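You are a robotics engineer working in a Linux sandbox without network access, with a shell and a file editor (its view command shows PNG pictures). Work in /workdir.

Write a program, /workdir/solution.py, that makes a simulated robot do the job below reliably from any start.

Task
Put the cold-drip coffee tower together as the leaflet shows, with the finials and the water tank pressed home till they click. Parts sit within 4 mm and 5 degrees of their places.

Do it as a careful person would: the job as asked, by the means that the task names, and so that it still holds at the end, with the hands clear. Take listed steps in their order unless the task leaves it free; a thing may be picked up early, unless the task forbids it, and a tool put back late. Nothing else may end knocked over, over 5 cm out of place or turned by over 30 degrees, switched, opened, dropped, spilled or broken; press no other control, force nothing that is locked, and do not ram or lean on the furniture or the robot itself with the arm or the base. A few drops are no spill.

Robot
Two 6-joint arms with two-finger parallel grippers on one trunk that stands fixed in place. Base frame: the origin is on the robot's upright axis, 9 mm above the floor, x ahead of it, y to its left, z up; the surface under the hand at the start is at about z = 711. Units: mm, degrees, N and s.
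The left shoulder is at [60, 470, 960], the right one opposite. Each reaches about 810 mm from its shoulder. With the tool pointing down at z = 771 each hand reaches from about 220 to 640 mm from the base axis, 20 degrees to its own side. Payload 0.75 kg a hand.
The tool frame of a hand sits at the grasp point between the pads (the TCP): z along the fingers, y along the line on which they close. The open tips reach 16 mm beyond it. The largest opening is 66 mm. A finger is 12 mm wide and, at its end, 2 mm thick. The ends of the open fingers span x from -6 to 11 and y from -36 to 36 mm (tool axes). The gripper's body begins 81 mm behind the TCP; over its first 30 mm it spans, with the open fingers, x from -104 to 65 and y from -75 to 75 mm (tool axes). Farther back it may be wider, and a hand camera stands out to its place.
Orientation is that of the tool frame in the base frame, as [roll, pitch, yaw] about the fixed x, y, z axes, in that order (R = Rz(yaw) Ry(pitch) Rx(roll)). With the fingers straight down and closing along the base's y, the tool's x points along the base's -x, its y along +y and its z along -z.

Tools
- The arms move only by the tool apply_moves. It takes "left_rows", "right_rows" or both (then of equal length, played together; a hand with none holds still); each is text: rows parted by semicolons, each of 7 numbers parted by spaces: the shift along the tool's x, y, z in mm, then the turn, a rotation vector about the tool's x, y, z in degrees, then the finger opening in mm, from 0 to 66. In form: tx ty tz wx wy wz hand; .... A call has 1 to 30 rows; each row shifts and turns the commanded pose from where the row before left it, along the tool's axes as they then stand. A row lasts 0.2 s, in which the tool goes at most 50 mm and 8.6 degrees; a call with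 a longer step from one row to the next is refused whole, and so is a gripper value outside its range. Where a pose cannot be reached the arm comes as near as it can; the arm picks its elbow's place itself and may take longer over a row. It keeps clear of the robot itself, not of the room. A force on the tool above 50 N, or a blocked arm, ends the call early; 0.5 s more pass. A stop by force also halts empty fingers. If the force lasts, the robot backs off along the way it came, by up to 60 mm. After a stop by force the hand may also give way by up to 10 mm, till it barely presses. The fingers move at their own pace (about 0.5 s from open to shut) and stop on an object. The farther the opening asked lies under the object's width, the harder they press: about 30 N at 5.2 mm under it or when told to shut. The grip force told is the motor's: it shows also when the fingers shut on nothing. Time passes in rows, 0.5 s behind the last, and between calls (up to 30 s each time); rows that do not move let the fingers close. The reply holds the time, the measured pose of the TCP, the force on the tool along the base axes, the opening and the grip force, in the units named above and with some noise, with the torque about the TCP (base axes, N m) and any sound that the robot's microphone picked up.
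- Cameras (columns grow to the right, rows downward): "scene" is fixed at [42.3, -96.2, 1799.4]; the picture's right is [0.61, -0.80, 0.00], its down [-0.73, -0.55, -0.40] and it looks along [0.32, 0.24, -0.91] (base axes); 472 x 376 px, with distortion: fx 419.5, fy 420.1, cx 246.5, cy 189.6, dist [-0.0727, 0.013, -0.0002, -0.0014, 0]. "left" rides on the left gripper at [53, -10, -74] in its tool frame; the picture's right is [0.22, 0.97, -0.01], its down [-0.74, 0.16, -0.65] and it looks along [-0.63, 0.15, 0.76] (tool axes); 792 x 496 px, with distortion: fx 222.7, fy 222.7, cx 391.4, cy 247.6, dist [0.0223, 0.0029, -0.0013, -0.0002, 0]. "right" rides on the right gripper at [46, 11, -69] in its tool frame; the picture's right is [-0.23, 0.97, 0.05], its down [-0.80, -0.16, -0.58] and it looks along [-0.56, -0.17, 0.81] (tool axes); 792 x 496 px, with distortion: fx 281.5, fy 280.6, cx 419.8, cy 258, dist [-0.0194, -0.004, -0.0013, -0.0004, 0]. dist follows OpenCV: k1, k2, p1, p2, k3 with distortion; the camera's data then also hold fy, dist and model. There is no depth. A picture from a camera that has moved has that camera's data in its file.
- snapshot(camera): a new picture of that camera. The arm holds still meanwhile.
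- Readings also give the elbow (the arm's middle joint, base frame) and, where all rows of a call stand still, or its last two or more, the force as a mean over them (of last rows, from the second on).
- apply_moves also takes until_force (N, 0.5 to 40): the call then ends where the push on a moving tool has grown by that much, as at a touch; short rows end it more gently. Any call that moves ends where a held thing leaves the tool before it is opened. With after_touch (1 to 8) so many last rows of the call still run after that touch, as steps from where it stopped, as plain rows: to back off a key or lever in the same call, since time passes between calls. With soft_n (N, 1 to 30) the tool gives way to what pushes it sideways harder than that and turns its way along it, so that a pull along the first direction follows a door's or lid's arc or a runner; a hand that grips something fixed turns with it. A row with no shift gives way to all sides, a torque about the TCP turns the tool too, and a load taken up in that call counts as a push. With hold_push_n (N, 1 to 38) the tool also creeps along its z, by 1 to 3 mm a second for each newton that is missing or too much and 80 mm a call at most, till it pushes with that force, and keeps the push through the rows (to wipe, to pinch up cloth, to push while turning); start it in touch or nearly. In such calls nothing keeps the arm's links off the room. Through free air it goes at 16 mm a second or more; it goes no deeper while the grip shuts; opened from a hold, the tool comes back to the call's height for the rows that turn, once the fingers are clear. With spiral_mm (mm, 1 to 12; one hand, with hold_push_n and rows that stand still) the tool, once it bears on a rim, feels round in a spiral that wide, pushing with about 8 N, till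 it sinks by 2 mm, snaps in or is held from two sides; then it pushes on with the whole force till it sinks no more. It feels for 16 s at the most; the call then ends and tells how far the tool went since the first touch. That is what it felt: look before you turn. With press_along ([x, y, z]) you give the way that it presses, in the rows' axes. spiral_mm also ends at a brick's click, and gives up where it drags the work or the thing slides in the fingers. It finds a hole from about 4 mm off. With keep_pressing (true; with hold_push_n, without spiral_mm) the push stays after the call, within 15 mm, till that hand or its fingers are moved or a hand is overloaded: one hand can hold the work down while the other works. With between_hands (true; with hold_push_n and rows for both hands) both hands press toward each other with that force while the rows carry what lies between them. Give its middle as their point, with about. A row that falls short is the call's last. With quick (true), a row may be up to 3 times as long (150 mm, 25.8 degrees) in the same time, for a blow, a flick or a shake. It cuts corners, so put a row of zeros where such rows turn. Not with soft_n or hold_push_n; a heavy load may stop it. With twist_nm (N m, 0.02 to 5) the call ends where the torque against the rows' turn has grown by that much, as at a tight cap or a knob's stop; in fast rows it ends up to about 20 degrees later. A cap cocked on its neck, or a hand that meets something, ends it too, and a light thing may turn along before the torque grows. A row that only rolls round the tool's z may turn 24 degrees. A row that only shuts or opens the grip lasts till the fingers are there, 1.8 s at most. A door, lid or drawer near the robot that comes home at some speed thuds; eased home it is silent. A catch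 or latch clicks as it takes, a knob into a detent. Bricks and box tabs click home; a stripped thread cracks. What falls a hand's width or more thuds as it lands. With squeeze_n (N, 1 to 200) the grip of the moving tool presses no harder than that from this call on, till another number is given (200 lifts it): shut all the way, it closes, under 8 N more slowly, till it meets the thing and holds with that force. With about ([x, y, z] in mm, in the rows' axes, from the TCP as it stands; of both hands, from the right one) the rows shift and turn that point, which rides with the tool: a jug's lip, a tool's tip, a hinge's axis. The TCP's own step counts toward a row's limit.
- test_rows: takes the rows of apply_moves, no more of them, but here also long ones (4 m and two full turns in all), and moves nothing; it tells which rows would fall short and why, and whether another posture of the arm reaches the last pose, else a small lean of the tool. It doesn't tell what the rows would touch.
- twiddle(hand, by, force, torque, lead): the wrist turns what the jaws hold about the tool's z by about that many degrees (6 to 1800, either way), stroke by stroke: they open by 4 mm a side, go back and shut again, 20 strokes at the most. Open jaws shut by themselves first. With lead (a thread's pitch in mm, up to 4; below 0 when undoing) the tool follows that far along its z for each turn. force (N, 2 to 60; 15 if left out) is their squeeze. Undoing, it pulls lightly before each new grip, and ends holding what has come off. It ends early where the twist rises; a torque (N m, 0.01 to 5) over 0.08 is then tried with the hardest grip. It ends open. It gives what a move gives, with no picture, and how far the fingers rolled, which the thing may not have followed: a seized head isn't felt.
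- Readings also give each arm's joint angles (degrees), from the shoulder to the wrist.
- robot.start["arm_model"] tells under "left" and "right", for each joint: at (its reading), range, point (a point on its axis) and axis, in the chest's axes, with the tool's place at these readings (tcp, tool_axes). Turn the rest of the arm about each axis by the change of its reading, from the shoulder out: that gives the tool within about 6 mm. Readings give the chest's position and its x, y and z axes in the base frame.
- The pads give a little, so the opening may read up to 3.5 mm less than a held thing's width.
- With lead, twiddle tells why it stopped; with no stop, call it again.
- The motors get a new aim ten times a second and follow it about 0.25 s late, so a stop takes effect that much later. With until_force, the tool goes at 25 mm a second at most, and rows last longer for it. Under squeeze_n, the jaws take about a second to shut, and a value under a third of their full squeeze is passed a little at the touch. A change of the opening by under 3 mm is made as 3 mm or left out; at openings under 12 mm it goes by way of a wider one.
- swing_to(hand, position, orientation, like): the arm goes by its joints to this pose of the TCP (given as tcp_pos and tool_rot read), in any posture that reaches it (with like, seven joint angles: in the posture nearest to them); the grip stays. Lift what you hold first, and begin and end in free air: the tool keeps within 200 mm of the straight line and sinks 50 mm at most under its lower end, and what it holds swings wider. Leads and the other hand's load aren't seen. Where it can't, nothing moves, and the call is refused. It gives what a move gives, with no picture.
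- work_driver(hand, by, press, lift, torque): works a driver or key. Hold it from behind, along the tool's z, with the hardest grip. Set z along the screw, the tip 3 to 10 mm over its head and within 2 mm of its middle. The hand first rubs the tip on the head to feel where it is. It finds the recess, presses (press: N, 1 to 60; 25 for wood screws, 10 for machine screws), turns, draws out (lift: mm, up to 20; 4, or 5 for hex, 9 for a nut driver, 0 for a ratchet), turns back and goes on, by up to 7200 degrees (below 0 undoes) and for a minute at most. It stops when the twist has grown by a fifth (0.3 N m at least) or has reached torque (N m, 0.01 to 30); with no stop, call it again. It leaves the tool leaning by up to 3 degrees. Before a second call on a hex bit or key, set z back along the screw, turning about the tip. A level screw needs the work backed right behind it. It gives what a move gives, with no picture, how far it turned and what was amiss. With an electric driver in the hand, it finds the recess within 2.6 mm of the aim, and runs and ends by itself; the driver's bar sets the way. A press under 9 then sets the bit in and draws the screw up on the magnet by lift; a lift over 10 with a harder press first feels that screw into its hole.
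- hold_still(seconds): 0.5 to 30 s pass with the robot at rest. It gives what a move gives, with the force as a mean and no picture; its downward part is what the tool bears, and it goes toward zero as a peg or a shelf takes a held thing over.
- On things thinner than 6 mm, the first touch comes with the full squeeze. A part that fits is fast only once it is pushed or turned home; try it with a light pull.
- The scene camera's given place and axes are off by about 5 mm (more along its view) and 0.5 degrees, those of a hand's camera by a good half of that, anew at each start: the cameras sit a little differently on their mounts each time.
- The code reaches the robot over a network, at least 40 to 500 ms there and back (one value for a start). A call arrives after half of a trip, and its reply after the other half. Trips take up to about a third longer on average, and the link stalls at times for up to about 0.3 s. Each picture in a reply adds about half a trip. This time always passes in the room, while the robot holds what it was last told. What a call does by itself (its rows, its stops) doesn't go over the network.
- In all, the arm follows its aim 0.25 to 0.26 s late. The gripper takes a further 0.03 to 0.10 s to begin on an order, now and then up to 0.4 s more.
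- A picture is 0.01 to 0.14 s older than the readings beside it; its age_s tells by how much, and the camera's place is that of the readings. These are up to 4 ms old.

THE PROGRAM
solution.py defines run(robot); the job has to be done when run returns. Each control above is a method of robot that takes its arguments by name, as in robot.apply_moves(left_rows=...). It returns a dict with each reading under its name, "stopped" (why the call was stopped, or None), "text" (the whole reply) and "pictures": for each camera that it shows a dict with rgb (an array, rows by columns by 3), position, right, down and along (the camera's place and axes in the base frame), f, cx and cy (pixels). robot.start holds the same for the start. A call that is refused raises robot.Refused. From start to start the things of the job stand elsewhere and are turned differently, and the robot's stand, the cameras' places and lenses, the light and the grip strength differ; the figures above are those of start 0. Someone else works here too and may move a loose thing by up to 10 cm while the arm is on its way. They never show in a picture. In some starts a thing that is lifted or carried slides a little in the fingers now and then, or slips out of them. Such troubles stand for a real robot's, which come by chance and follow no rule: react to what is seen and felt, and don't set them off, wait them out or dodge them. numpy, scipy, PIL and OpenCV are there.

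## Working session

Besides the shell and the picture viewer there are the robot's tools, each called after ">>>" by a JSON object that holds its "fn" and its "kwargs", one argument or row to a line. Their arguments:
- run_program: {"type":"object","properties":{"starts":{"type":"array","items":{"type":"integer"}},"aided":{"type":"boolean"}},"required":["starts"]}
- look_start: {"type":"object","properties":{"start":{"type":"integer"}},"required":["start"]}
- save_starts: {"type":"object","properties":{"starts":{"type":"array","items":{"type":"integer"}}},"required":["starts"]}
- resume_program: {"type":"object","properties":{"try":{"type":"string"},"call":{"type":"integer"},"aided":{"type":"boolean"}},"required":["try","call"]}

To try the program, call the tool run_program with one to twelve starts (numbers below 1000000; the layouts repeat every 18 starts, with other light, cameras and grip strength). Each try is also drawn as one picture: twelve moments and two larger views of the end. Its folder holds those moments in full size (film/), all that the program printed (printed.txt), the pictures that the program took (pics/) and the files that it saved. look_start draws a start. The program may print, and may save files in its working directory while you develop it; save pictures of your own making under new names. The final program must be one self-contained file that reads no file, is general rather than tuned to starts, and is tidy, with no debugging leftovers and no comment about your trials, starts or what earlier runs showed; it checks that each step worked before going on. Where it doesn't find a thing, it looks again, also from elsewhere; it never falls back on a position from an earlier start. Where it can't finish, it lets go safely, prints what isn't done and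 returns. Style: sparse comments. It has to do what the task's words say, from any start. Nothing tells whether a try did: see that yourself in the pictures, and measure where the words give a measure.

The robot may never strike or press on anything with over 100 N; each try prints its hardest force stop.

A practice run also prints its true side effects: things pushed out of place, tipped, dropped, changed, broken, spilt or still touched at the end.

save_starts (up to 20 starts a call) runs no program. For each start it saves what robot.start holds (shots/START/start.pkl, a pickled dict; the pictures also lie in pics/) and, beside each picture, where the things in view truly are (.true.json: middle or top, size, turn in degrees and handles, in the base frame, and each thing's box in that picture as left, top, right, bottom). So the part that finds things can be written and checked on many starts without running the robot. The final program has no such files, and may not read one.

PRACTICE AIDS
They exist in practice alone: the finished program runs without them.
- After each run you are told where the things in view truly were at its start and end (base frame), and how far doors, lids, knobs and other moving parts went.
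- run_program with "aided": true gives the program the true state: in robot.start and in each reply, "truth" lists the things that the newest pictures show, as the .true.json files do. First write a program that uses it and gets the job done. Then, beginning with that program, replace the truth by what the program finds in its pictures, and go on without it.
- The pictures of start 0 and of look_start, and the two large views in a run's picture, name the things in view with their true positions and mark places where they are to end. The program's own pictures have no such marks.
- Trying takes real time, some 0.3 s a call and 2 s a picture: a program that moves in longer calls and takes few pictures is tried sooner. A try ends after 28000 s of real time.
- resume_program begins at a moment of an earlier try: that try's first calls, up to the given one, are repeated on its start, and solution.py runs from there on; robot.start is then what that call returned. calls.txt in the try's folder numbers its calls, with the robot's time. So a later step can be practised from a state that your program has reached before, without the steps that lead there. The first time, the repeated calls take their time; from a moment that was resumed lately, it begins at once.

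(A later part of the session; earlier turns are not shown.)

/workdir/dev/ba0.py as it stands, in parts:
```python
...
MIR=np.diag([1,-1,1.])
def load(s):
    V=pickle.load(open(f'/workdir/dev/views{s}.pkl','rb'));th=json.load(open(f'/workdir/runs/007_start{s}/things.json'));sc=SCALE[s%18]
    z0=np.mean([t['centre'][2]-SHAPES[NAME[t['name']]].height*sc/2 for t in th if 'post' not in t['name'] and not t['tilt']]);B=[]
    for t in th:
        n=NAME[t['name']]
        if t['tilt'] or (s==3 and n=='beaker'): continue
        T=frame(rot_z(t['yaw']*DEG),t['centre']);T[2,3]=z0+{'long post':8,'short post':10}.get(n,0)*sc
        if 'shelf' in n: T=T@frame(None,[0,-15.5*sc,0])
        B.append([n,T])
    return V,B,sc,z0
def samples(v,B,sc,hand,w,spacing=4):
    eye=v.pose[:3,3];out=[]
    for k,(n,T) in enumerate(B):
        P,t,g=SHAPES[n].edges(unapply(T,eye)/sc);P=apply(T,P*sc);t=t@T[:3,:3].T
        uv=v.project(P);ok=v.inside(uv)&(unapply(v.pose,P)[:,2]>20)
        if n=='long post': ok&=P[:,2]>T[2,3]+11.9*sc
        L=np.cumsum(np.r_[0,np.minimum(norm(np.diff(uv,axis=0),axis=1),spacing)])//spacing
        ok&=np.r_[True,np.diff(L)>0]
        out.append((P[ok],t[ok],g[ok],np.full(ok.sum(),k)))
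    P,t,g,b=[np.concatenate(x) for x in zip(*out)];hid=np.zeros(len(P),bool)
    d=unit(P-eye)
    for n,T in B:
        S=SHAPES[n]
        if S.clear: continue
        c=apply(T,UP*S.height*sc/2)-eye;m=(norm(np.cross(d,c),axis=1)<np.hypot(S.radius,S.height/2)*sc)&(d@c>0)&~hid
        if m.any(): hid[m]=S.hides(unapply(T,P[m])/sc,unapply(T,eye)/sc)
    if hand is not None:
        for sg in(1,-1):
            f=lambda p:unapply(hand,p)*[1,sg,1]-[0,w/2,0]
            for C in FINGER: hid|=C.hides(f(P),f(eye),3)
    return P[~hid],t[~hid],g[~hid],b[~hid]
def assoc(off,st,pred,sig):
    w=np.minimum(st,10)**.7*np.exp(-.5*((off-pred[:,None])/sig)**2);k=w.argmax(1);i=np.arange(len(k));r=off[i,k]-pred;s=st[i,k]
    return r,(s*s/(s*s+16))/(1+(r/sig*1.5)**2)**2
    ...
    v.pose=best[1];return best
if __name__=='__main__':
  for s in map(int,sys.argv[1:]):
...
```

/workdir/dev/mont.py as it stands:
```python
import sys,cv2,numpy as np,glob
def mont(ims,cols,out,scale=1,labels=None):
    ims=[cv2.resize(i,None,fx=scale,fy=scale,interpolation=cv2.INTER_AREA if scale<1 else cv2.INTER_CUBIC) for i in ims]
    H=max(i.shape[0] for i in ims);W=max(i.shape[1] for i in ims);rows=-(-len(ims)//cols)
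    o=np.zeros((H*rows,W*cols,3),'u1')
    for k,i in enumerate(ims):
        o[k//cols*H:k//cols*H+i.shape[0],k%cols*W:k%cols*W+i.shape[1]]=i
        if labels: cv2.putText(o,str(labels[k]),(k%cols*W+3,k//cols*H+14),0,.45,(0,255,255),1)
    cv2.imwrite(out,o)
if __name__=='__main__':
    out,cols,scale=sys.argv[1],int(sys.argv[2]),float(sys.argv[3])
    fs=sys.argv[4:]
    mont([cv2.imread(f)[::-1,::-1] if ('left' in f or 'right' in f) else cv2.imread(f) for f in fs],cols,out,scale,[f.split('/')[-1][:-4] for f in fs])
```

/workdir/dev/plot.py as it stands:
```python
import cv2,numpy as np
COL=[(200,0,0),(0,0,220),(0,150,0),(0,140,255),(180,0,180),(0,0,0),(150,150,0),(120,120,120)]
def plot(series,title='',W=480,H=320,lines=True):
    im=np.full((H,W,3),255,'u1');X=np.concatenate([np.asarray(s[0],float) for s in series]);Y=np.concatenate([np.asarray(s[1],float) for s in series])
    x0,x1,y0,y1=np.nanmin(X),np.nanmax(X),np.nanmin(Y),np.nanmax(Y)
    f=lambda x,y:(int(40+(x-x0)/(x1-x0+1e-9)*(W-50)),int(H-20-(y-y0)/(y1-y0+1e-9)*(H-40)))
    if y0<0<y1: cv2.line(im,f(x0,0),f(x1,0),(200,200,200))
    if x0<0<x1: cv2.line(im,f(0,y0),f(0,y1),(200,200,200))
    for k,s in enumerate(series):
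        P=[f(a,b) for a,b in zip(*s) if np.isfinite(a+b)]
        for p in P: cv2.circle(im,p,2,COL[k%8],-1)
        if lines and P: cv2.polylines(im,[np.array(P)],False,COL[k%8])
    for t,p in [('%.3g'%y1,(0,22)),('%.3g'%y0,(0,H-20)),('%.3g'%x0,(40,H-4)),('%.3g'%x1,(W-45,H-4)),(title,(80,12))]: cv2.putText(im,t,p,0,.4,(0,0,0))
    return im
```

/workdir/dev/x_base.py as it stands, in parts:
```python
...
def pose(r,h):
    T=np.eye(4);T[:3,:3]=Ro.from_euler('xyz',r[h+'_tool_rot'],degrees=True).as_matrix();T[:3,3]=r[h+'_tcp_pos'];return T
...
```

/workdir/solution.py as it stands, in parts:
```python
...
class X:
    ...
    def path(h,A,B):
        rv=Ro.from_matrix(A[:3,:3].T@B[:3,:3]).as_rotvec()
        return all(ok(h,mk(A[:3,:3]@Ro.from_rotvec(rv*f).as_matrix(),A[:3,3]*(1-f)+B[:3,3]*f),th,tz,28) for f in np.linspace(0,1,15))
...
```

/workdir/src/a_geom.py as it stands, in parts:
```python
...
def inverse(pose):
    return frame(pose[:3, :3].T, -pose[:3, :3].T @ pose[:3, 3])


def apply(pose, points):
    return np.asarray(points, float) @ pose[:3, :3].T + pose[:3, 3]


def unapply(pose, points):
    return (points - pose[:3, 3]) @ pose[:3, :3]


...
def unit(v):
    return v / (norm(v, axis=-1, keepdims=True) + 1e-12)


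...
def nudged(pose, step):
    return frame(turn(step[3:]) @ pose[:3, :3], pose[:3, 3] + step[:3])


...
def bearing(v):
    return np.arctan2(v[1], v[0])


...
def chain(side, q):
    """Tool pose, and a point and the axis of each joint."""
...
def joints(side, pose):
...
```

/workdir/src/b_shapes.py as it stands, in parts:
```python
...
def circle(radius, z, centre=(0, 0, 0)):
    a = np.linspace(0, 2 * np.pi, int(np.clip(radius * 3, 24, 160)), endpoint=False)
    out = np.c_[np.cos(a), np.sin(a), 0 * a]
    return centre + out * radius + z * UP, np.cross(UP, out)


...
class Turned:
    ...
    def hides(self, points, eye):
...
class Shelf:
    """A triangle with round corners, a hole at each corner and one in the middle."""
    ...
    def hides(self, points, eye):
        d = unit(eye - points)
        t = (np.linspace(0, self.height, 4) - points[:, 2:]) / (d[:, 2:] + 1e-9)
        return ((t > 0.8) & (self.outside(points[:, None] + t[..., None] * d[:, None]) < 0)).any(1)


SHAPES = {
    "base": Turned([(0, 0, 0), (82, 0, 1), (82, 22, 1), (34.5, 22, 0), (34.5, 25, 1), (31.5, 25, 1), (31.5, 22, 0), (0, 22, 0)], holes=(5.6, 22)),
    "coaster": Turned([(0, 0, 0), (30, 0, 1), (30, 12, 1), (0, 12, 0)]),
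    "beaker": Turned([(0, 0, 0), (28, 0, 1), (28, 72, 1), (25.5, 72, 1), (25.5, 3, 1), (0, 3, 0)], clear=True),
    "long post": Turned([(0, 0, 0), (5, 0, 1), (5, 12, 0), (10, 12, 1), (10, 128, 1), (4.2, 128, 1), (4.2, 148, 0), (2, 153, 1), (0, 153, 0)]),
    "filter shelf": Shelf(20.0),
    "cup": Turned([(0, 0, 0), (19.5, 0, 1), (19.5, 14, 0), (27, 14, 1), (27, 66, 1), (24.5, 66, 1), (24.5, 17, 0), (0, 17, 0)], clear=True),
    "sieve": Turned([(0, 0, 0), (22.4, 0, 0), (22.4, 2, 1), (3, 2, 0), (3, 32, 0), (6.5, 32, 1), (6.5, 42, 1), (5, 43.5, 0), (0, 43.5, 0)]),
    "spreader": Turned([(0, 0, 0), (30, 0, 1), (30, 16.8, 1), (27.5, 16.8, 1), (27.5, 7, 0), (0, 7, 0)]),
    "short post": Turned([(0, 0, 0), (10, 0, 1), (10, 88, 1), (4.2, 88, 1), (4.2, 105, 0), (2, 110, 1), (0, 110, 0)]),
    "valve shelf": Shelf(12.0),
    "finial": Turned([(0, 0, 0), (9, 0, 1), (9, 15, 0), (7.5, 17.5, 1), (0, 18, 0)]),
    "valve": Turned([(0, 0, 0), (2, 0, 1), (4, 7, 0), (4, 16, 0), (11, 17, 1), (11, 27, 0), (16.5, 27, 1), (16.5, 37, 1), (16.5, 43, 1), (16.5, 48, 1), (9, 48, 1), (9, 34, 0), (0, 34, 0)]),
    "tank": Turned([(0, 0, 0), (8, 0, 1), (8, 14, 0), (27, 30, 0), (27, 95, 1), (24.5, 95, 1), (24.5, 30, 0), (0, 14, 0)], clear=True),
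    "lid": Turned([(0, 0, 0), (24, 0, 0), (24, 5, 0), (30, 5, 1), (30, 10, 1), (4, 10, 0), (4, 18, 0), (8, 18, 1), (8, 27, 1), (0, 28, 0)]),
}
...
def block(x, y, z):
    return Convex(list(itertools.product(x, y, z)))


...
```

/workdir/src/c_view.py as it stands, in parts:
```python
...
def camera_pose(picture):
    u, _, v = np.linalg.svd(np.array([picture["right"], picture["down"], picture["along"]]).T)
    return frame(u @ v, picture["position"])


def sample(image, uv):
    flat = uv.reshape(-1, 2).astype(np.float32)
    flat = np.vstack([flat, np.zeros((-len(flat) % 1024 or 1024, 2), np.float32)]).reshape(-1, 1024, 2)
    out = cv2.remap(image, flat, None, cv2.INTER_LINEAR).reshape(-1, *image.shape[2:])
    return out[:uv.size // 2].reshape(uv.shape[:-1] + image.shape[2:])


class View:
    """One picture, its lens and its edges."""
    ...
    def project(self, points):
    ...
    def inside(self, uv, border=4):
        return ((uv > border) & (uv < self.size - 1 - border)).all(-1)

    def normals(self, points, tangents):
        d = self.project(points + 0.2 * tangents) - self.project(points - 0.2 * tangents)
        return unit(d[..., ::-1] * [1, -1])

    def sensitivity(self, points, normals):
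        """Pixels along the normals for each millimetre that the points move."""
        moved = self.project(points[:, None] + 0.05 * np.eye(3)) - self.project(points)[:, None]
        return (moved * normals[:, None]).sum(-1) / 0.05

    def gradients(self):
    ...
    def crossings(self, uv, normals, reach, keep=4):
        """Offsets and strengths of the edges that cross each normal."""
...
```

View /workdir/v/a.png

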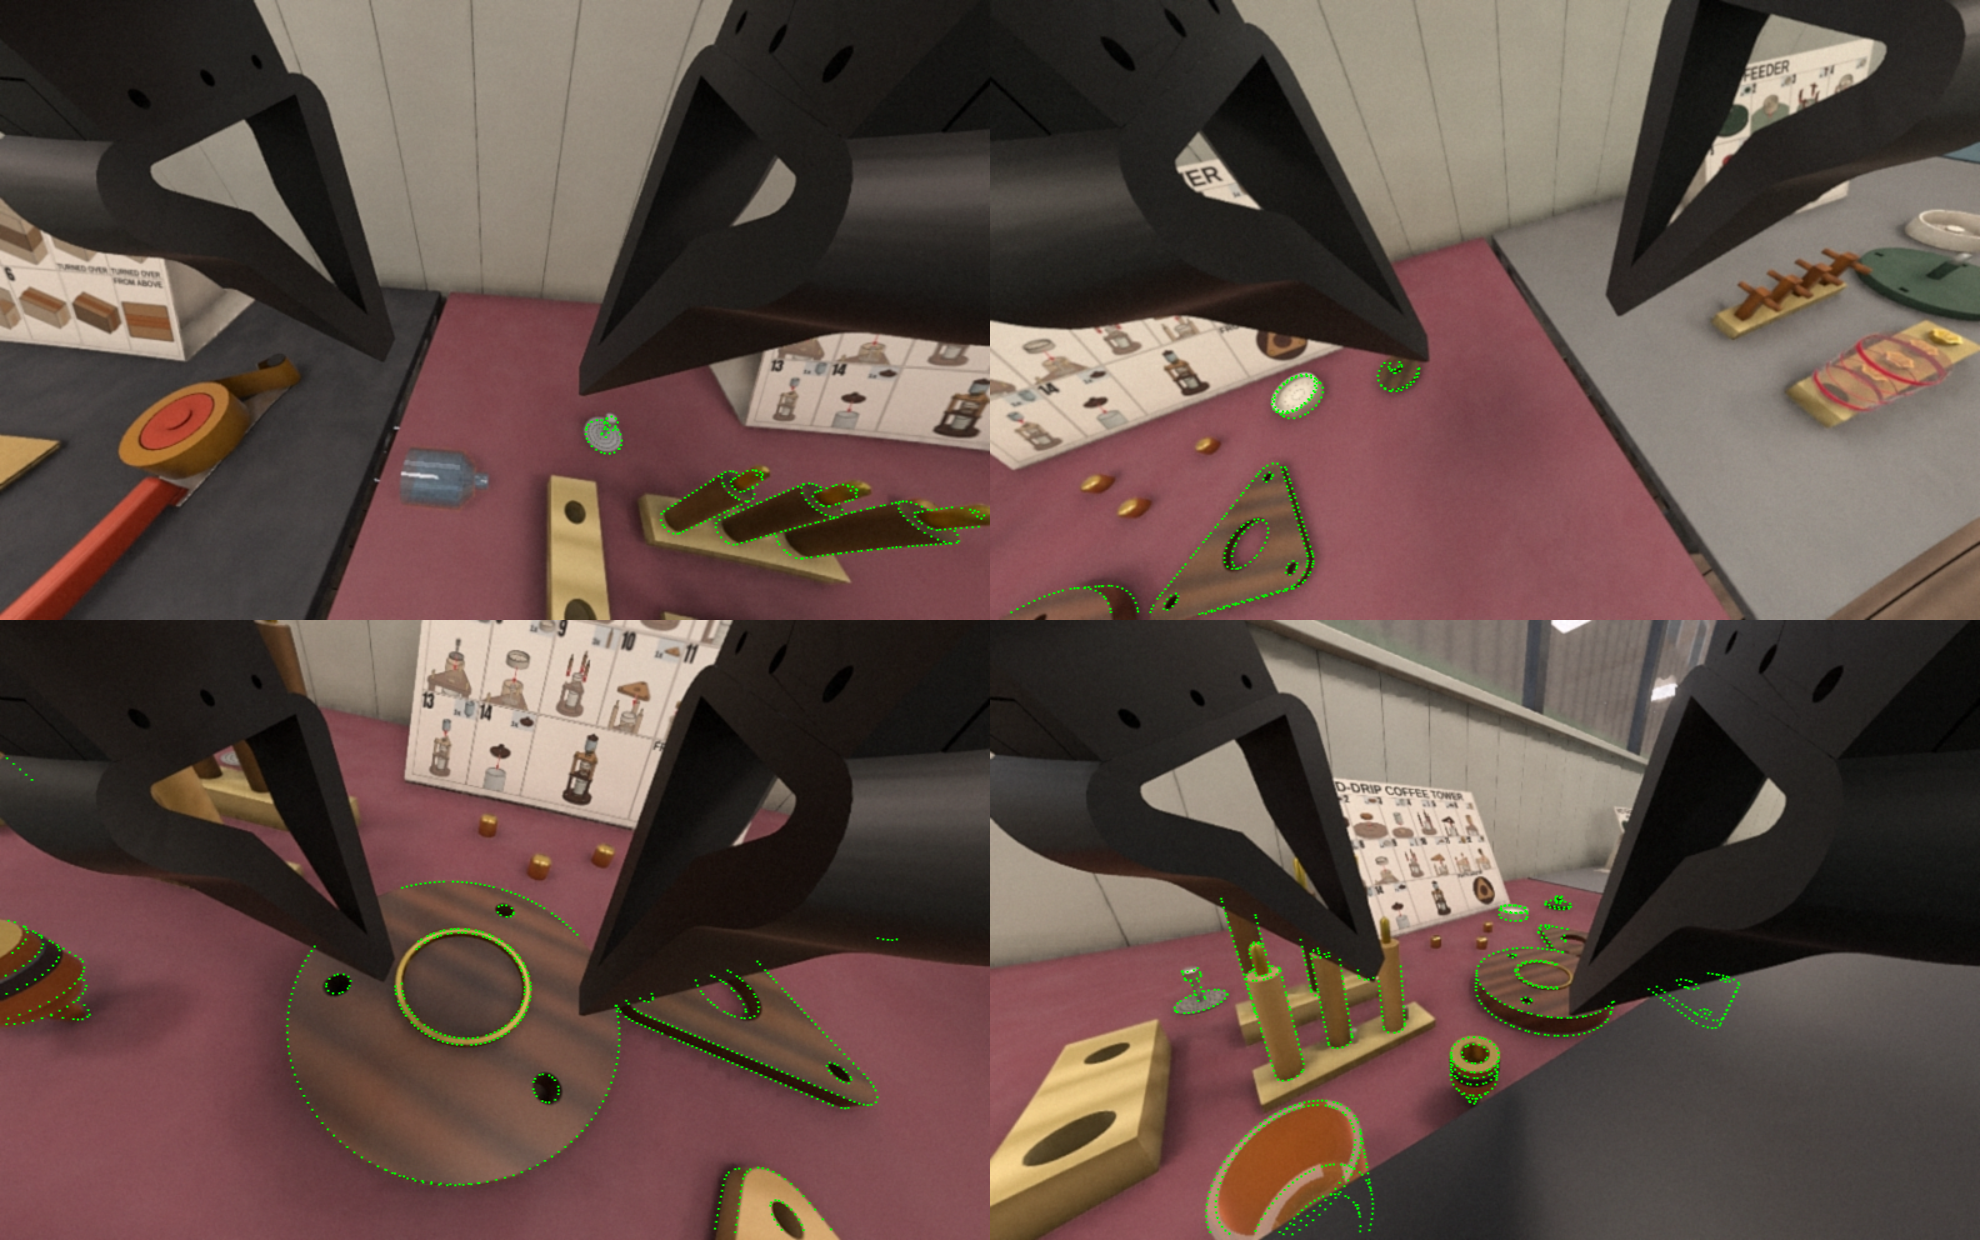

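```bash
cd /workdir/dev; export OMP_NUM_THREADS=1 OPENBLAS_NUM_THREADS=1
python3 - <<'E'
s=open('ba0.py').read()
s=s.replace("    if hand is not None:\n","    hid|=PL.hides(P,eye,4)\n    if hand is not None:\n").replace("def load","PL=block((-300,170),(-600,600),(780,833))\ndef load")
open('ba0.py','w').write(s)
E
(python3 ba0.py 14 16 9 >/dev/null & python3 ba0.py 3 0 7 >/dev/null; wait)
cat > ba1.py <<'E'
from ba0 import *
import os
def getset(s):
    V,B,sc,z0=load(s)
    if os.path.exists(f'/workdir/dev/ba{s}.pkl'): poses,B,sc,_=pickle.load(open(f'/workdir/dev/ba{s}.pkl','rb'))
    else: poses=[r[1] if r and r[2]>.2 else None for r in pickle.load(open(f'/workdir/dev/fit{s}.pkl','rb'))]
    for d,p in zip(V,poses):
        d['v']=v=View(d['h'],d['pic']);d['ok']=p is not None
        if d['ok']: v.pose=p
    return V,B,sc,z0
handof=lambda d:d['v'].pose@inverse(d['v'].stated)@d['T'] if 'T' in d else None
def ba(s,sigs=(1.5,1,.8)):
    V,B,sc,z0=getset(s);_,B0,sc0,_=load(s);nb=len(B)*6+1;N=nb+6*len(V)
    for sig in sigs:
        M=[]
        for i,d in enumerate(V):
            if not d['ok']: continue
            v=d['v'];P,t,g,b=samples(v,B,sc,handof(d),d.get('w'));n=v.normals(P,t);off,st=v.crossings(v.project(P),n,4);gs=v.sensitivity(P,n);v.cache={}
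            J=np.zeros((len(P),nb+6));O=np.array([T[:3,3] for _,T in B])[b]
            J[np.arange(len(P))[:,None],b[:,None]*6+np.arange(6)]=np.c_[gs,np.cross(P-O,gs)];J[:,nb-1]=((P-O)*gs).sum(1)/sc;J[:,nb:]=-np.c_[gs,np.cross(P-v.pose[:3,3],gs)]
            M.append((np.r_[:nb,nb+6*i:nb+6*i+6],J,off,st,i,np.array([.3 if SHAPES[n].clear else 1 for n,_ in B])[b]))
        pr=np.r_[np.concatenate([[100,100,1000]+[3e4 if 'post' in n else 1e8]*2+[1e4] for n,T in B]),1e7,np.tile([.01]*3+[10]*3,len(V))];x0=np.r_[np.concatenate([gap(a[1],b[1]) for a,b in zip(B0,B)]),sc-sc0,np.zeros(6*len(V))];x=np.zeros(N);info={}
        for it in range(5):
            H=np.diag(pr);g=-pr*(x+x0)
            for ix,J,off,st,i,ww in M:
                r,w=assoc(off,st,J@x[ix],sig);w=w*ww;h=J.T@(J*w[:,None]);H[np.ix_(ix,ix)]+=h;g[ix]+=J.T@(w*r);info[i]=(h[-6:,-6:],w.sum()/ww.sum())
            x+=np.linalg.solve(H,g)
        for k,b in enumerate(B): b[1]=nudged(b[1],x[6*k:6*k+6])
        sc+=x[nb-1]
        for i,d in enumerate(V): d['v'].pose=nudged(d['v'].pose,x[nb+6*i:nb+6*i+6])
    print(s,sc-sc0,np.mean([a[1] for a in info.values()]),np.array([gap(a[1],b[1]) for a,b in zip(B0,B)]).std(0)/[1,1,1,DEG,DEG,DEG])
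    pickle.dump(([d['v'].pose if d['ok'] else None for d in V],B,sc,info),open(f'/workdir/dev/ba{s}.pkl','wb'))
if __name__=='__main__':
    for s in map(int,sys.argv[1:]): ba(s)
E
(python3 ba1.py 14 16 9 & python3 ba1.py 3 0 7; wait)
cat > hough.py <<'E'
from ba1 import *
def accumulate(v,n,T,sc,hand,w,acc,step=.25):
    S=SHAPES[n];eye=v.pose[:3,3];e=unapply(T,eye)/sc
    r=np.arange(0.2,S.radius+4,step) if 'shelf' not in n else np.arange(.2,25,step);z=np.arange(-4,S.height+4,step);R,Z=np.meshgrid(r,z)
    A=acc.setdefault(n,[np.zeros(R.shape) for _ in range(4)]);gx,gy=v.gradients()
    def add(k,ang,tan):
        P=apply(T,np.stack([R*np.cos(ang),R*np.sin(ang),Z],-1)*sc);uv=v.project(P);nn=v.normals(P[::8,::8],tan@T[:3,:3].T);nn=cv2.resize(nn,R.shape[::-1]);ok=v.inside(uv)
        Pc=P[::8,::8];hid=np.zeros(Pc.size//3,bool)
        for sg in(1,-1):
            f=lambda p:unapply(hand,p)*[1,sg,1]-[0,w/2,0]
            for C in FINGER: hid|=C.hides(f(Pc.reshape(-1,3)),f(eye),3)
        ok&=cv2.resize(hid.reshape(Pc.shape[:2]).astype('f4'),R.shape[::-1])<.01
        a,b=sample(gx,uv),sample(gy,uv);c=((a*nn[...,:1]+b*nn[...,1:])**2).sum(-1);tot=(a*a+b*b).sum(-1)
        A[k]+=ok*np.maximum(0,5*c-4*tot)**.5/(1+tot/900)**.3;A[k+1]+=ok
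    for a in np.linspace(0,2*np.pi,24,endpoint=False)+np.random.rand(): add(0,a+0*R,np.array([-np.sin(a),np.cos(a),0]))
    for sg in(-1,1): add(2,bearing(e)+sg*np.arccos((R/np.hypot(*e[:2])).clip(0,1)),UP)
def draw(acc,names,out,k=2):
    ims=[]
    for n in names:
        A=acc[n];row=[]
        for a,c in(A[:2],A[2:]):
            m=a/(c+3);m=cv2.resize((m/m.max()*255).astype('u1'),None,fx=k,fy=k)[::-1];m=cv2.applyColorMap(m,cv2.COLORMAP_INFERNO);H=len(m)
            f=lambda r,z:(int((r-.2)*4*k+k/2),int(H-(z+4)*4*k-k/2))
            for z in range(0,200,5):
                for r in range(0,90,5): cv2.circle(m,f(r,z),1 if z%10==0 and r%10==0 else 0,(255,255,0),-1)
                if z%10==0: cv2.putText(m,str(z),f(.5,z),0,.35,(255,255,255))
            if hasattr(SHAPES[n],'profile'):
                for r,z,_ in SHAPES[n].profile: cv2.circle(m,f(r,z),2,(0,255,0),-1)
            row.append(m)
        ims.append(np.hstack(row if n not in('base','filter shelf','valve shelf') else row[:1]))
    H=max(len(i) for i in ims);cv2.imwrite(out,np.hstack([np.pad(i,((H-len(i),0),(0,3),(0,0)),constant_values=80) for i in ims]))
if __name__=='__main__':
    acc={}
    for s in map(int,sys.argv[2:]):
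        V,B,sc,z0=getset(s)
        for d in V:
            if not d['ok'] or 'T' not in d: continue
            v=d['v']
            for n,T in B:
                c=apply(T,UP*SHAPES[n].height*sc/2)
                if norm(c-v.pose[:3,3])<210 and v.inside(v.project(c),0): accumulate(v,n,T,sc,handof(d),d['w'],acc)
            v.cache={}
    pickle.dump(acc,open(sys.argv[1],'wb'))
E
time (python3 hough.py h1.pkl 14 16 9 & python3 hough.py h2.pkl 3 0 7; wait)
cat > h2.py <<'E'
from hough import *
a,b=[pickle.load(open(f'h{i}.pkl','rb')) for i in(1,2)]
for n in b: a[n]=[x+y for x,y in zip(a[n],b[n])]
draw(a,['long post','short post','beaker','cup','valve'],'../v/a.png')
draw(a,['sieve','lid','spreader','finial'],'../v/b.png');draw(a,['base','coaster','filter shelf','valve shelf'],'../v/c.png')
i,j=cv2.imread('../v/b.png'),cv2.imread('../v/c.png');W=max(i.shape[1],j.shape[1]);cv2.imwrite('../v/b.png',np.vstack([np.pad(x,((0,4),(0,W-x.shape[1]),(0,0))) for x in(i,j)]))
E
python3 h2.py
```

```text
3 -0.0015945993832633398 0.4261183100950862 [0.09 0.11 0.01 0.08 0.09 0.14]
0 -0.0010901129669596 0.38440283901209965 [0.07 0.08 0.01 0.07 0.12 0.1 ]
7 -0.0015356755980433512 0.4061821888319981 [0.1  0.1  0.01 0.12 0.09 0.19]
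14 -0.001238023783795894 0.3922796073387173 [0.06 0.11 0.01 0.1  0.07 0.12]
16 -0.001616030047826067 0.37660518722058656 [0.16 0.09 0.02 0.07 0.1  0.14]
9 -0.002179821843639407 0.3944152558998279 [0.08 0.09 0.01 0.09 0.13 0.09]
real	0m29.715s
user	0m56.494s
sys	0m0.923s
```

View /workdir/v/a.png

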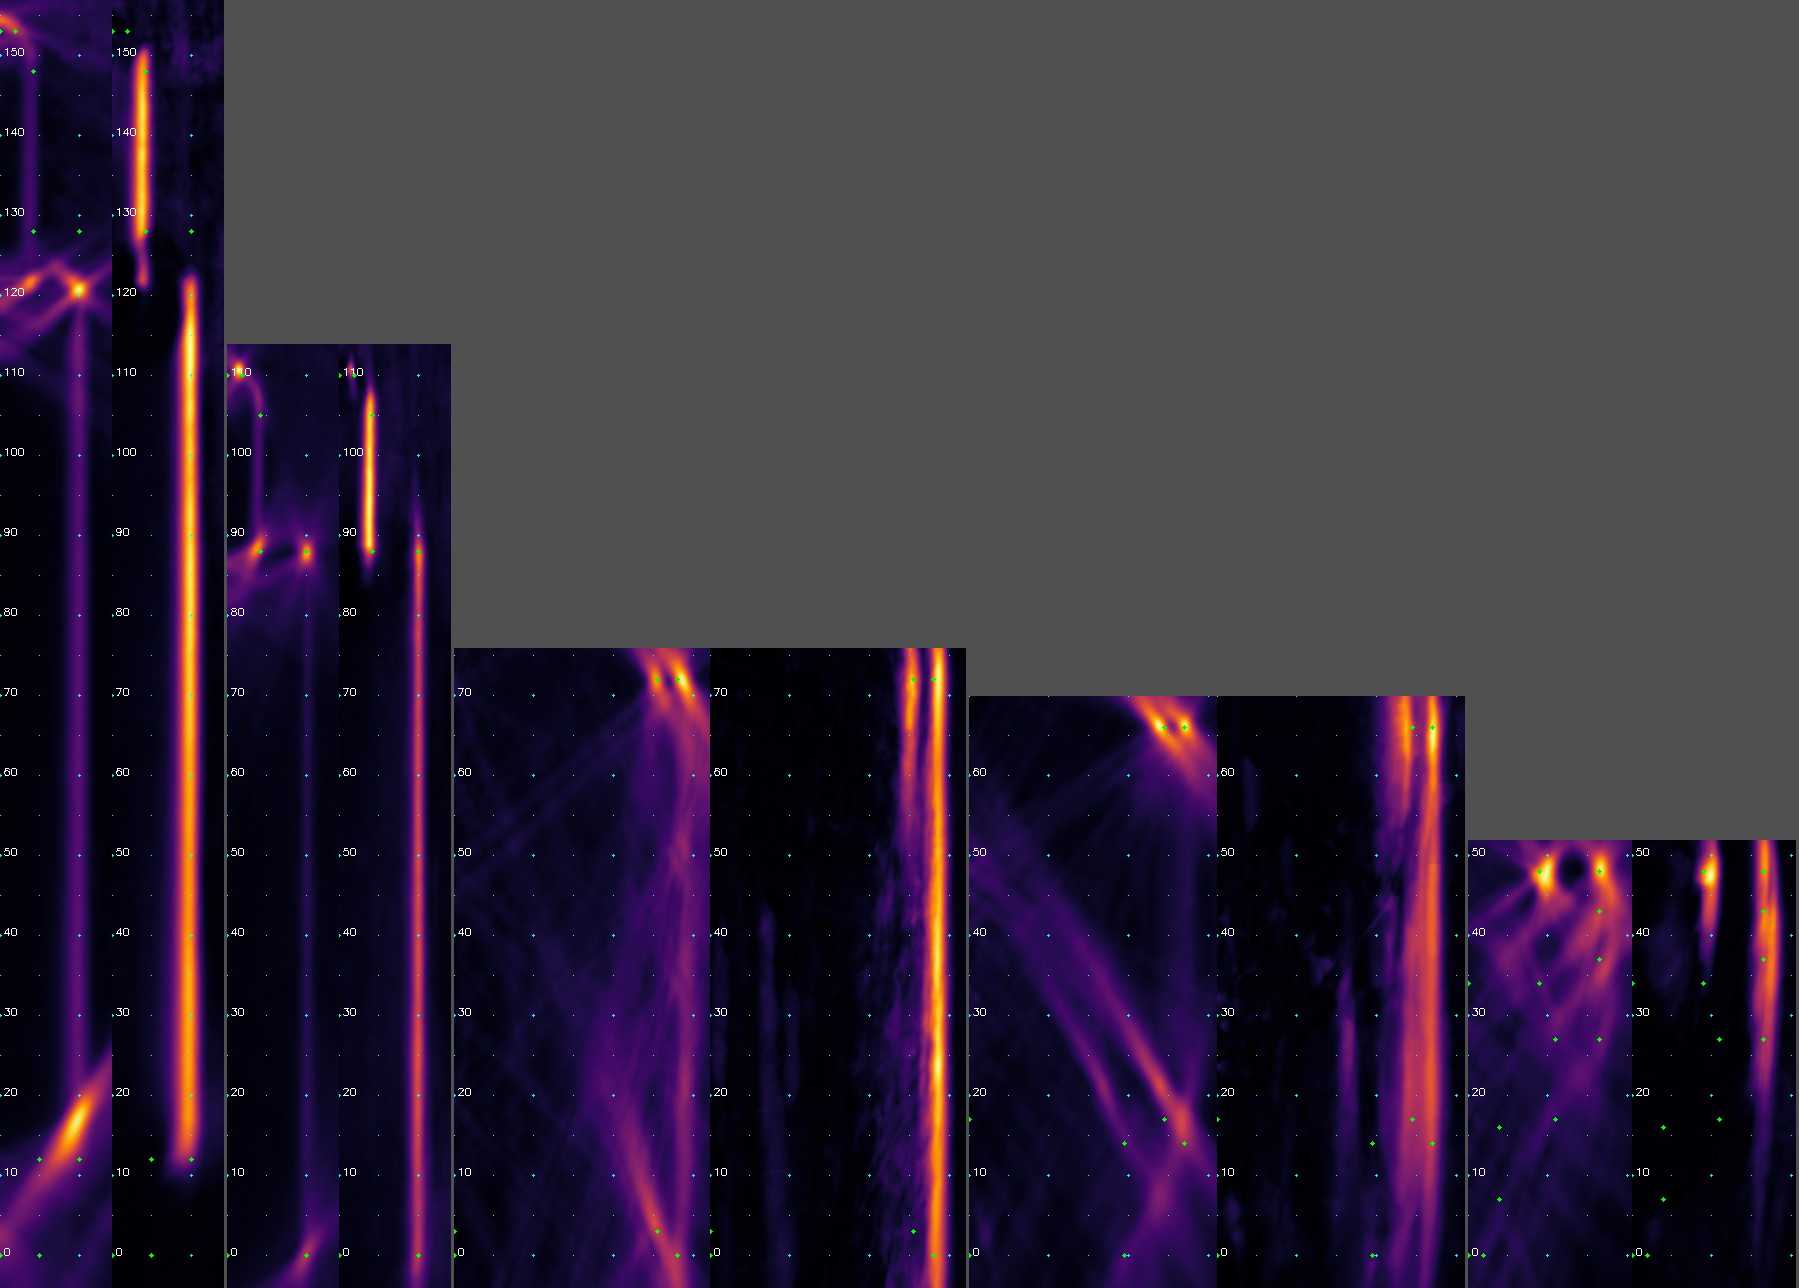

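View /workdir/v/b.png

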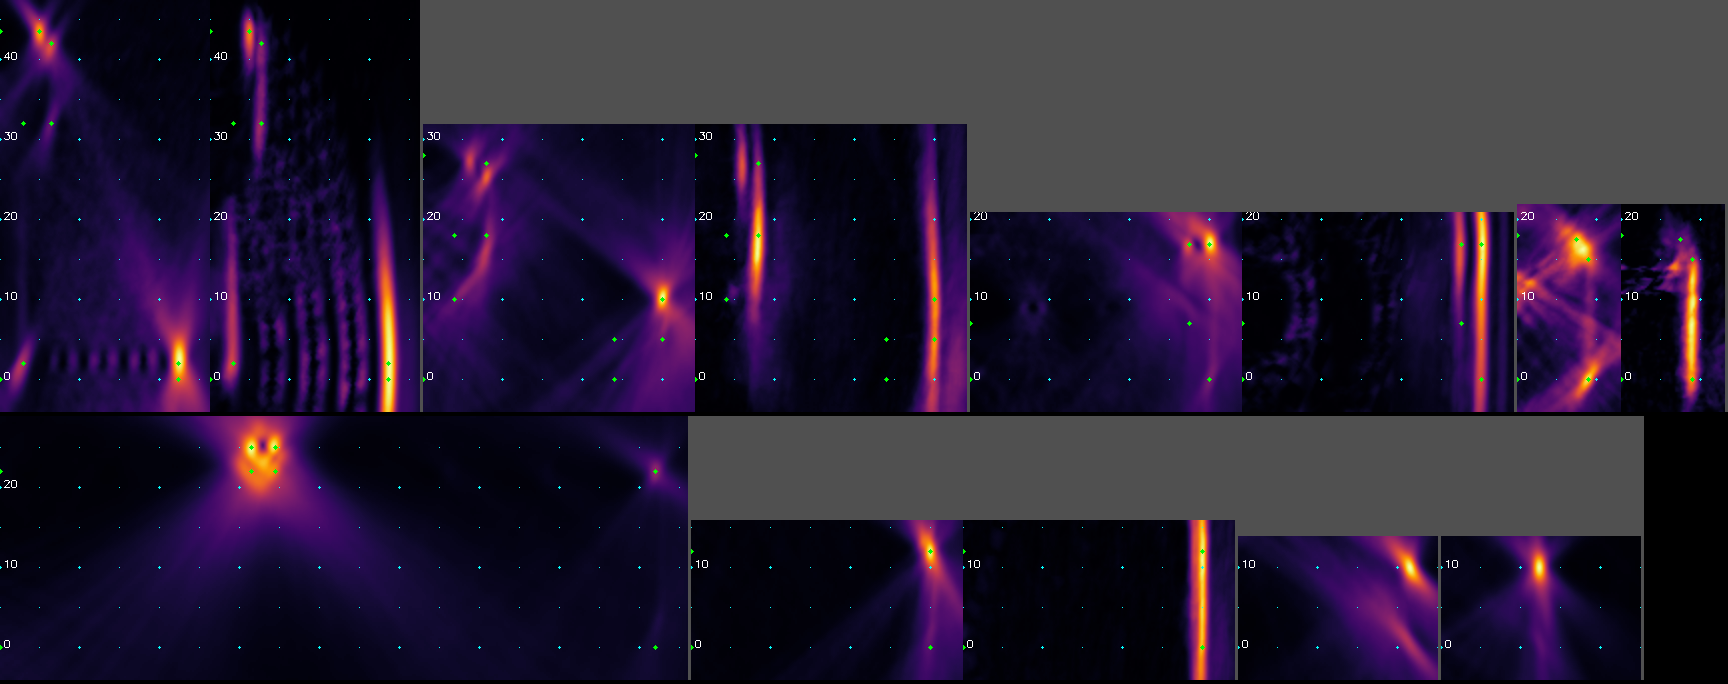

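```bash
cd /workdir/dev; export OMP_NUM_THREADS=1 OPENBLAS_NUM_THREADS=1
python3 - <<'E'
import re
f='../src/b_shapes.py';s=open(f).read()
s=s.replace("(5, 12, 0), (10, 12, 1), (10, 128, 1), (4.2, 128, 1), (4.2, 148, 0), (2, 153, 1)","(5, 16, 0), (10, 16, 1), (10, 120, 1), (4, 120, 1), (4, 149.5, 0), (1.5, 153, 1)")
s=s.replace("(4.2, 88, 1), (4.2, 105, 0), (2, 110, 1)","(4, 88, 1), (4, 106.5, 0), (1.5, 110, 1)").replace("Shelf(20.0)","Shelf(21.5)").replace("Shelf(12.0)","Shelf(12.3)").replace("(24.5, 66, 1), (24.5, 17, 0)","(24, 66, 1), (24, 17, 0)")
s=s.replace("(9, 48, 1), (9, 34, 0)","(9.6, 48, 1), (9, 34, 0)").replace("(4, 18, 0), (8, 18, 1), (8, 27, 1), (0, 28, 0)","(4, 16, 0), (8, 16, 1), (8, 25.5, 1), (5.8, 28, 1), (0, 28, 0)").replace("(27.5, 7, 0), (0, 7, 0)","(27.5, 9, 0), (0, 9, 0)").replace("(6.5, 42, 1), (5, 43.5, 0)","(6.5, 41.5, 1), (5, 43.5, 1)")
open(f,'w').write(s)
s=open('ba0.py').read().replace("11.9*sc","15.9*sc");open('ba0.py','w').write(s)
E
rm ba[0-9]*.pkl; (python3 ba0.py 14 16 9 >/dev/null && python3 ba1.py 14 16 9 & python3 ba0.py 3 0 7 >/dev/null && python3 ba1.py 3 0 7; wait)
cat > dims.py <<'E'
from ba1 import *
def collect(D,v,P,t,g,b,B,sc):
    n=v.normals(P,t);off,st=v.crossings(v.project(P),n,4);gs=v.sensitivity(P,n)
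    for k,(nm,T) in enumerate(B):
        S=SHAPES[nm]
        for gi in np.unique(g[b==k]):
            m=(b==k)&(g==gi)&(norm(gs,axis=1)>1.0)
            if not m.any(): continue
            L=unapply(T,P[m])/sc;tl=t[m]@T[:3,:3];rad=np.cross(tl,UP) if gi<len(S.curves) else unit(L*[1,1,0]);gl=gs[m]@T[:3,:3]*sc
            D.setdefault((nm,gi),[]).append((np.c_[(gl*rad).sum(1),gl[:,2]],off[m],st[m],np.c_[norm(L[:,:2],axis=1),L[:,2]]))
def report(D):
    last=None
    for k in sorted(D):
        J,off,st,L=[np.concatenate(a) for a in zip(*D[k])];x=np.zeros(2)
        for sig in(2,1.5,1.5,1,1,1,1,1):
            r,w=assoc(off,st,J@x,sig);x+=np.linalg.solve(J.T@(J*w[:,None])+np.eye(2)*len(r)*.003,J.T@(w*r)-x*len(r)*.003)
        if k[0]!=last: print('\n'+k[0],end=': ');last=k[0]
        print('%s(%.1f,%.0f) %+.2f %+.2f q%.0f'%('c' if k[1]<len(SHAPES[k[0]].curves) else 'w',*L.mean(0),*x,w.mean()*100),end='; ')
if __name__=='__main__':
    D={}
    for s in(14,16,9,3,0,7):
        V,B,sc,z0=getset(s)
        for d in V:
            if d['ok'] and 'T' in d: v=d['v'];collect(D,v,*samples(v,B,sc,handof(d),d.get('w')),B,sc);v.cache={}
    report(D)
E
python3 dims.py
cat > kin.py <<'E'
from lib import *
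DATA={}
for s in(14,16,9,3,0,7):
    V=pickle.load(open(f'views{s}.pkl','rb'));poses,B,sc,info=pickle.load(open(f'ba{s}.pkl','rb'))
    for i,d in enumerate(V):
        if i in info and 'T' in d and info[i][1]>.3:
            DATA.setdefault((s,d['h']),[]).append(dict(i=i,q=joints(d['h'],d['T']),T=d['T'],C=camera_pose(d['pic']),true=poses[i],H=info[i][0],qc=joints(d['h'],d['cmd']),hist=d['hist'],tag=d['tag']))
pickle.dump(DATA,open('kin.pkl','wb'))
E
python3 kin.py
```

```text
3 -0.0017223603137874743 0.46294719120214733 [0.11 0.11 0.02 0.07 0.1  0.15]
0 -0.0012003579751789228 0.4188381847209403 [0.1  0.1  0.01 0.08 0.08 0.1 ]
7 -0.0016717089119899775 0.42750351382545165 [0.09 0.11 0.02 0.1  0.04 0.19]
14 -0.0012998305666975796 0.4194705913597834 [0.07 0.11 0.01 0.09 0.06 0.13]
16 -0.0019032219640688908 0.4080023006970698 [0.18 0.09 0.02 0.07 0.05 0.14]
9 -0.0025787344166622317 0.42541058535698095 [0.1  0.09 0.02 0.08 0.12 0.09]

base: c(82.0,0) -0.15 +1.14 q25; c(82.0,22) +0.01 -0.13 q59; c(34.5,25) -0.20 +0.10 q75; c(31.5,25) -0.05 -0.08 q64; c(62.1,22) +0.26 -0.04 q59; c(61.9,22) +0.32 -0.14 q58; c(62.3,22) +0.39 -0.09 q54; w(82.0,11) +0.10 -0.00 q35; w(82.0,11) -0.06 +0.00 q30; w(34.5,24) -0.29 +0.00 q72; w(34.5,24) -0.30 -0.00 q68; 
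beaker: c(28.0,0) -0.03 +0.27 q15; c(28.0,72) +0.62 -0.02 q41; c(25.5,72) -0.10 -0.04 q37; c(25.5,3) -0.17 +0.57 q23; w(28.0,36) +0.25 -0.00 q27; w(28.0,35) +0.12 +0.00 q29; 
coaster: c(30.0,0) -0.30 +0.40 q34; c(30.0,12) -0.02 -0.15 q55; w(30.0,6) -0.06 -0.00 q32; w(30.0,6) -0.04 -0.00 q37; 
cup: c(19.5,0) +0.23 -0.20 q13; c(27.0,14) -0.41 +1.66 q15; c(27.0,66) +0.04 +0.02 q48; c(24.0,66) -0.08 +0.03 q39; w(19.5,6) +0.61 +0.00 q14; w(19.5,7) +0.14 +0.00 q13; w(27.0,39) -0.06 -0.00 q28; w(27.0,39) -0.18 -0.00 q25; 
filter shelf: c(54.9,-0) -0.10 -0.00 q57; c(74.4,0) +0.03 +0.31 q58; c(54.9,-0) +0.08 +0.28 q71; c(74.7,-0) +0.01 +0.40 q69; c(55.0,0) -0.01 +0.33 q75; c(74.8,-0) -0.17 +0.29 q58; c(21.5,-0) +0.03 +0.41 q65; c(55.2,10) +0.01 -0.04 q68; c(74.9,10) +0.01 -0.16 q57; c(54.7,10) -0.01 -0.06 q64; c(74.8,10) +0.04 -0.10 q58; c(54.9,10) +0.03 -0.10 q70; c(74.8,10) -0.02 -0.10 q63; c(21.5,10) +0.03 -0.07 q67; c(62.1,10) -0.69 +0.09 q59; c(61.9,10) -0.65 +0.04 q60; c(62.1,10) -0.57 -0.04 q55; 
finial: c(9.0,-0) +0.01 +0.08 q57; c(7.5,17) -0.01 -0.02 q19; w(9.0,7) -0.35 -0.00 q43; w(9.0,7) +0.05 +0.00 q61; w(8.3,16) -0.07 -0.04 q28; w(8.3,16) -0.37 -0.22 q28; 
lid: c(30.0,5) -0.16 +0.41 q20; c(30.0,10) +0.01 +0.13 q59; c(8.0,16) -0.09 +0.22 q42; c(8.0,26) -0.01 -0.25 q42; c(5.8,28) +0.15 -0.74 q40; w(30.0,7) -0.01 -0.00 q32; w(30.0,7) +0.07 -0.00 q42; w(4.0,11) +0.69 -0.00 q21; w(4.0,12) +0.78 -0.00 q35; w(8.0,21) -0.17 +0.00 q41; w(8.0,21) -0.06 -0.00 q42; w(6.9,27) -0.38 -0.33 q52; w(6.9,27) -0.28 -0.24 q40; 
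long post: c(10.0,16) -0.22 +0.18 q54; c(10.0,120) -0.01 +0.05 q44; c(4.0,120) -0.24 +0.90 q47; c(1.5,153) +0.06 -0.03 q25; w(10.0,70) -0.17 -0.00 q62; w(10.0,70) -0.26 -0.00 q56; w(4.0,134) -0.12 -0.00 q60; w(4.0,134) -0.15 -0.00 q60; w(2.7,151) +0.05 +0.04 q46; w(2.7,151) +0.05 +0.03 q49; 
short post: c(10.0,0) -0.05 -0.04 q58; c(10.0,88) +0.04 -0.59 q49; c(4.0,88) -0.14 +0.22 q52; c(1.5,110) +0.08 +0.10 q42; w(10.0,44) -0.00 +0.00 q52; w(10.0,43) -0.01 -0.00 q55; w(4.0,97) -0.09 -0.00 q60; w(4.0,97) -0.09 -0.00 q63; w(2.7,108) +0.15 +0.11 q35; w(2.7,108) +0.17 +0.12 q41; 
sieve: c(22.4,2) +0.10 +0.25 q68; c(6.5,32) -0.16 -0.53 q41; c(6.5,41) -0.23 -0.26 q48; c(5.0,43) +0.02 -0.23 q59; w(22.4,1) +0.07 +0.00 q57; w(22.4,1) +0.05 -0.00 q62; w(3.0,14) +0.01 -0.00 q47; w(3.0,13) -0.14 +0.00 q47; w(6.5,36) +0.00 +0.00 q40; w(6.5,37) -0.10 +0.00 q41; w(5.8,42) -0.08 -0.06 q58; w(5.7,42) -0.14 -0.10 q62; 
spreader: c(30.0,-0) -0.03 -0.09 q64; c(30.0,17) +0.11 +0.12 q70; c(27.5,17) -0.17 -0.12 q49; w(30.0,8) -0.06 +0.00 q55; w(30.0,8) -0.01 +0.00 q58; 
valve: c(2.0,-0) -0.21 +0.52 q32; c(11.0,17) -0.01 +0.26 q30; c(16.5,27) -0.03 -0.94 q31; c(16.5,37) +0.51 -1.40 q39; c(16.5,43) -0.26 -1.49 q32; c(16.5,48) +0.35 +0.27 q40; c(9.6,48) +0.11 +0.11 q38; w(3.0,3) +0.03 -0.01 q34; w(2.9,3) -0.38 +0.11 q25; w(4.0,9) +0.09 -0.00 q29; w(4.0,9) -0.62 +0.00 q23; w(11.0,19) +0.82 -0.00 q14; w(11.0,19) +0.05 +0.00 q14; w(16.5,32) +0.45 -0.00 q31; w(16.5,32) +0.21 -0.00 q25; w(16.5,40) +0.90 +0.00 q36; w(16.5,40) +0.86 +0.00 q46; w(16.5,45) +0.17 -0.00 q12; w(16.5,45) -0.01 -0.00 q26; 
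valve shelf: c(54.9,-0) -0.12 +0.20 q48; c(74.5,0) -0.01 +0.53 q43; c(55.2,0) -0.04 +0.40 q40; c(74.7,-0) -0.10 +0.38 q45; c(55.2,0) -0.13 +0.07 q62; c(74.7,0) -0.22 +0.19 q50; c(12.3,0) +0.17 +0.32 q42; c(54.8,10) +0.04 -0.06 q84; c(74.7,10) -0.03 -0.07 q74; c(54.8,10) +0.02 +0.01 q81; c(74.7,10) -0.00 -0.02 q69; c(55.0,10) +0.05 -0.05 q84; c(74.7,10) +0.00 -0.04 q80; c(12.3,10) +0.01 +0.01 q75; c(62.2,10) -0.58 +0.04 q63; c(61.8,10) -0.55 +0.05 q66; c(62.2,10) -0.47 +0.13 q57; 
```

```bash
cd /workdir/dev; export OMP_NUM_THREADS=1 OPENBLAS_NUM_THREADS=1
cat > kin2.py <<'E'
from lib import *
from scipy.optimize import least_squares
DATA=pickle.load(open('/workdir/dev/kin.pkl','rb'))
def grav(h,q):
    T,P,A=chain(h,q)
    ms=[(1,.79,P[1]+(P[2]-P[1])*.68),(2,.32,P[2]+(P[3]-P[2])*.35),(3,.41,P[2]+(P[3]-P[2])*.84),(4,.115,P[3]+T[:3,2]*47),(5,.42+.17,apply(T,[-12,0,-112]))]
    return np.array([sum(np.cross(c-P[j],[0,0,-9.81e-3*m])@A[j] for k,m,c in ms if k>=j) for j in range(6)])
def backl(d,h,w):
    H=np.radians(d['hist']);p=np.zeros(6)
    for dq in np.diff(H,axis=0): p=np.clip(p-dq/w,-1,1)
    return p
for (s,h),L in DATA.items():
    for d in L:
        d['g']=grav(h,d['q']);d['b']=backl(d,h,.3*DEG);d['M']=inverse(d['T'])@d['C']
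        d['W']=np.linalg.cholesky(np.linalg.inv(np.linalg.inv(d['H']+1e-6*np.eye(6))*4+np.diag([.3]*3+[.1*DEG]*3)**2)).T
def run(name,n,f,show=True):
    out=[];X=[]
    for (s,h),L in DATA.items():
        E=lambda x:[gap(f(h,d,x[6:])@nudged(d['M'],x[:6]*[1,1,1,DEG,DEG,DEG]),d['true']) for d in L]
        o=least_squares(lambda x:np.r_[np.concatenate([d['W']@e for d,e in zip(L,E(x))]),x[:6]/[2,2,2,.25,.25,.25],x[6:]/5],np.zeros(6+n),loss='soft_l1',f_scale=2)
        e=np.array(E(o.x))/[1,1,1,DEG,DEG,DEG];out.append(e);X.append(o.x)
        for d,a in zip(L,e): d['e']=a
        if show: print(s,h[0],len(L),o.x,np.median(abs(e),0)*1.48)
    print(name,np.median(abs(np.vstack(out)),0)*1.48);return np.array(X)
if __name__=='__main__':
    print(np.array([d['g'] for L in DATA.values() for d in L]).mean(0),np.array([d['g'] for L in DATA.values() for d in L]).std(0))
    run('off',6,lambda h,d,x:chain(h,d['q']+x*DEG)[0],False)
    run('off+g',10,lambda h,d,x:chain(h,d['q']+(x[:6]+np.r_[0,x[6:10],0]*d['g'])*DEG)[0])
    X=run('off+g+b',16,lambda h,d,x:chain(h,d['q']+(x[:6]+np.r_[0,x[6:10],0]*d['g']+x[10:]*d['b'])*DEG)[0],False);print(X.mean(0),X.std(0),sep='\n')
E
python3 kin2.py
```

```text
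[ 0.    5.53  2.87 -0.03  0.14  0.  ] [0.   1.95 0.58 0.11 0.14 0.01]
off [1.02 1.2  0.93 0.22 0.27 0.13]
14 r 34 [ 0.52  0.75  1.07 -0.14 -0.3  -0.    0.09  0.62 -0.49 -0.65  0.71  1.93 -0.02 -0.01 -0.3  -0.16] [0.96 1.5  0.77 0.27 0.26 0.1 ]
14 l 29 [-2.97  0.3   3.37  0.43 -0.09 -0.    0.13 -0.17 -0.64 -0.87  0.1  -3.04 -0.01  0.19  0.92  0.23] [1.09 0.63 1.19 0.21 0.38 0.13]
16 r 34 [-1.26  1.86 -6.02 -0.02  0.09 -0.02  0.89  1.45 -1.29 -3.94  1.79  2.76 -0.05  0.03 -0.46  0.34] [0.88 1.83 1.06 0.17 0.18 0.1 ]
16 l 27 [ 3.2   2.56 -0.42 -0.13  0.41 -0.04 -0.92  0.72 -0.59  2.99  0.52 -3.14 -0.07  0.06 -0.41  0.28] [1.06 1.1  0.73 0.25 0.21 0.09]
9 r 37 [-2.06  0.69 -2.66 -0.16  0.37 -0.01  0.28  0.84 -0.7  -1.87  1.12  2.23 -0.04 -0.01 -0.67  0.06] [0.82 1.07 0.81 0.29 0.26 0.16]
9 l 29 [ 2.06  1.76 -0.49  0.13  0.25 -0.02  0.09  1.17 -0.95  0.83  1.47  1.8  -0.11  0.08 -0.26 -0.26] [1.17 1.23 0.65 0.23 0.3  0.12]
3 r 28 [-5.77 -5.02  4.26  0.14 -0.33  0.04  0.18 -1.05  0.97  1.3  -1.25  1.92  0.04 -0.11  1.32 -0.2 ] [1.04 1.57 1.18 0.34 0.2  0.11]
3 l 31 [ 2.59 -1.43 -3.66 -0.28 -0.03  0.01 -0.98 -0.24  0.37  2.37 -0.61 -0.7   0.05 -0.1  -0.1  -0.28] [0.91 0.86 0.87 0.12 0.19 0.09]
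0 r 31 [-3.52 -1.09 -0.17 -0.28  0.27  0.02 -1.24  1.2  -1.35  2.56  2.98  4.79 -0.06 -0.04 -0.79 -0.19] [1.33 2.24 2.45 0.39 0.48 0.27]
0 l 30 [-1.59  2.3   1.38  0.01 -0.13 -0.02  0.93  0.2  -0.17 -2.27  0.54  3.45 -0.03  0.02 -0.13 -0.16] [1.28 0.88 0.64 0.15 0.21 0.1 ]
7 r 34 [ 1.87 -1.83 -2.11  0.17  0.05  0.04  0.15 -0.19  0.38 -0.17 -0.7   1.9   0.02 -0.06 -0.22  0.23] [1.2  0.91 1.32 0.34 0.21 0.15]
7 l 30 [ 4.57  0.21 -0.51  0.2  -0.15 -0.02  1.25 -0.53 -0.02 -3.77  0.07  2.55  0.01  0.07  0.99  0.65] [1.06 0.81 0.86 0.21 0.27 0.07]
off+g [1.05 1.16 0.94 0.22 0.24 0.12]
off+g+b [0.99 1.07 0.88 0.23 0.25 0.11]
[-0.16  0.1  -0.54  0.01  0.02 -0.    0.07  0.35 -0.41 -0.28  0.58  1.37 -0.02  0.01  0.23  0.07 -0.   -0.02 -0.02 -0.02 -0.03  0.02]
[3.03 2.06 2.7  0.21 0.24 0.02 0.75 0.69 0.65 2.28 1.1  2.32 0.04 0.08 0.71 0.35 0.04 0.03 0.04 0.03 0.06 0.04]
```

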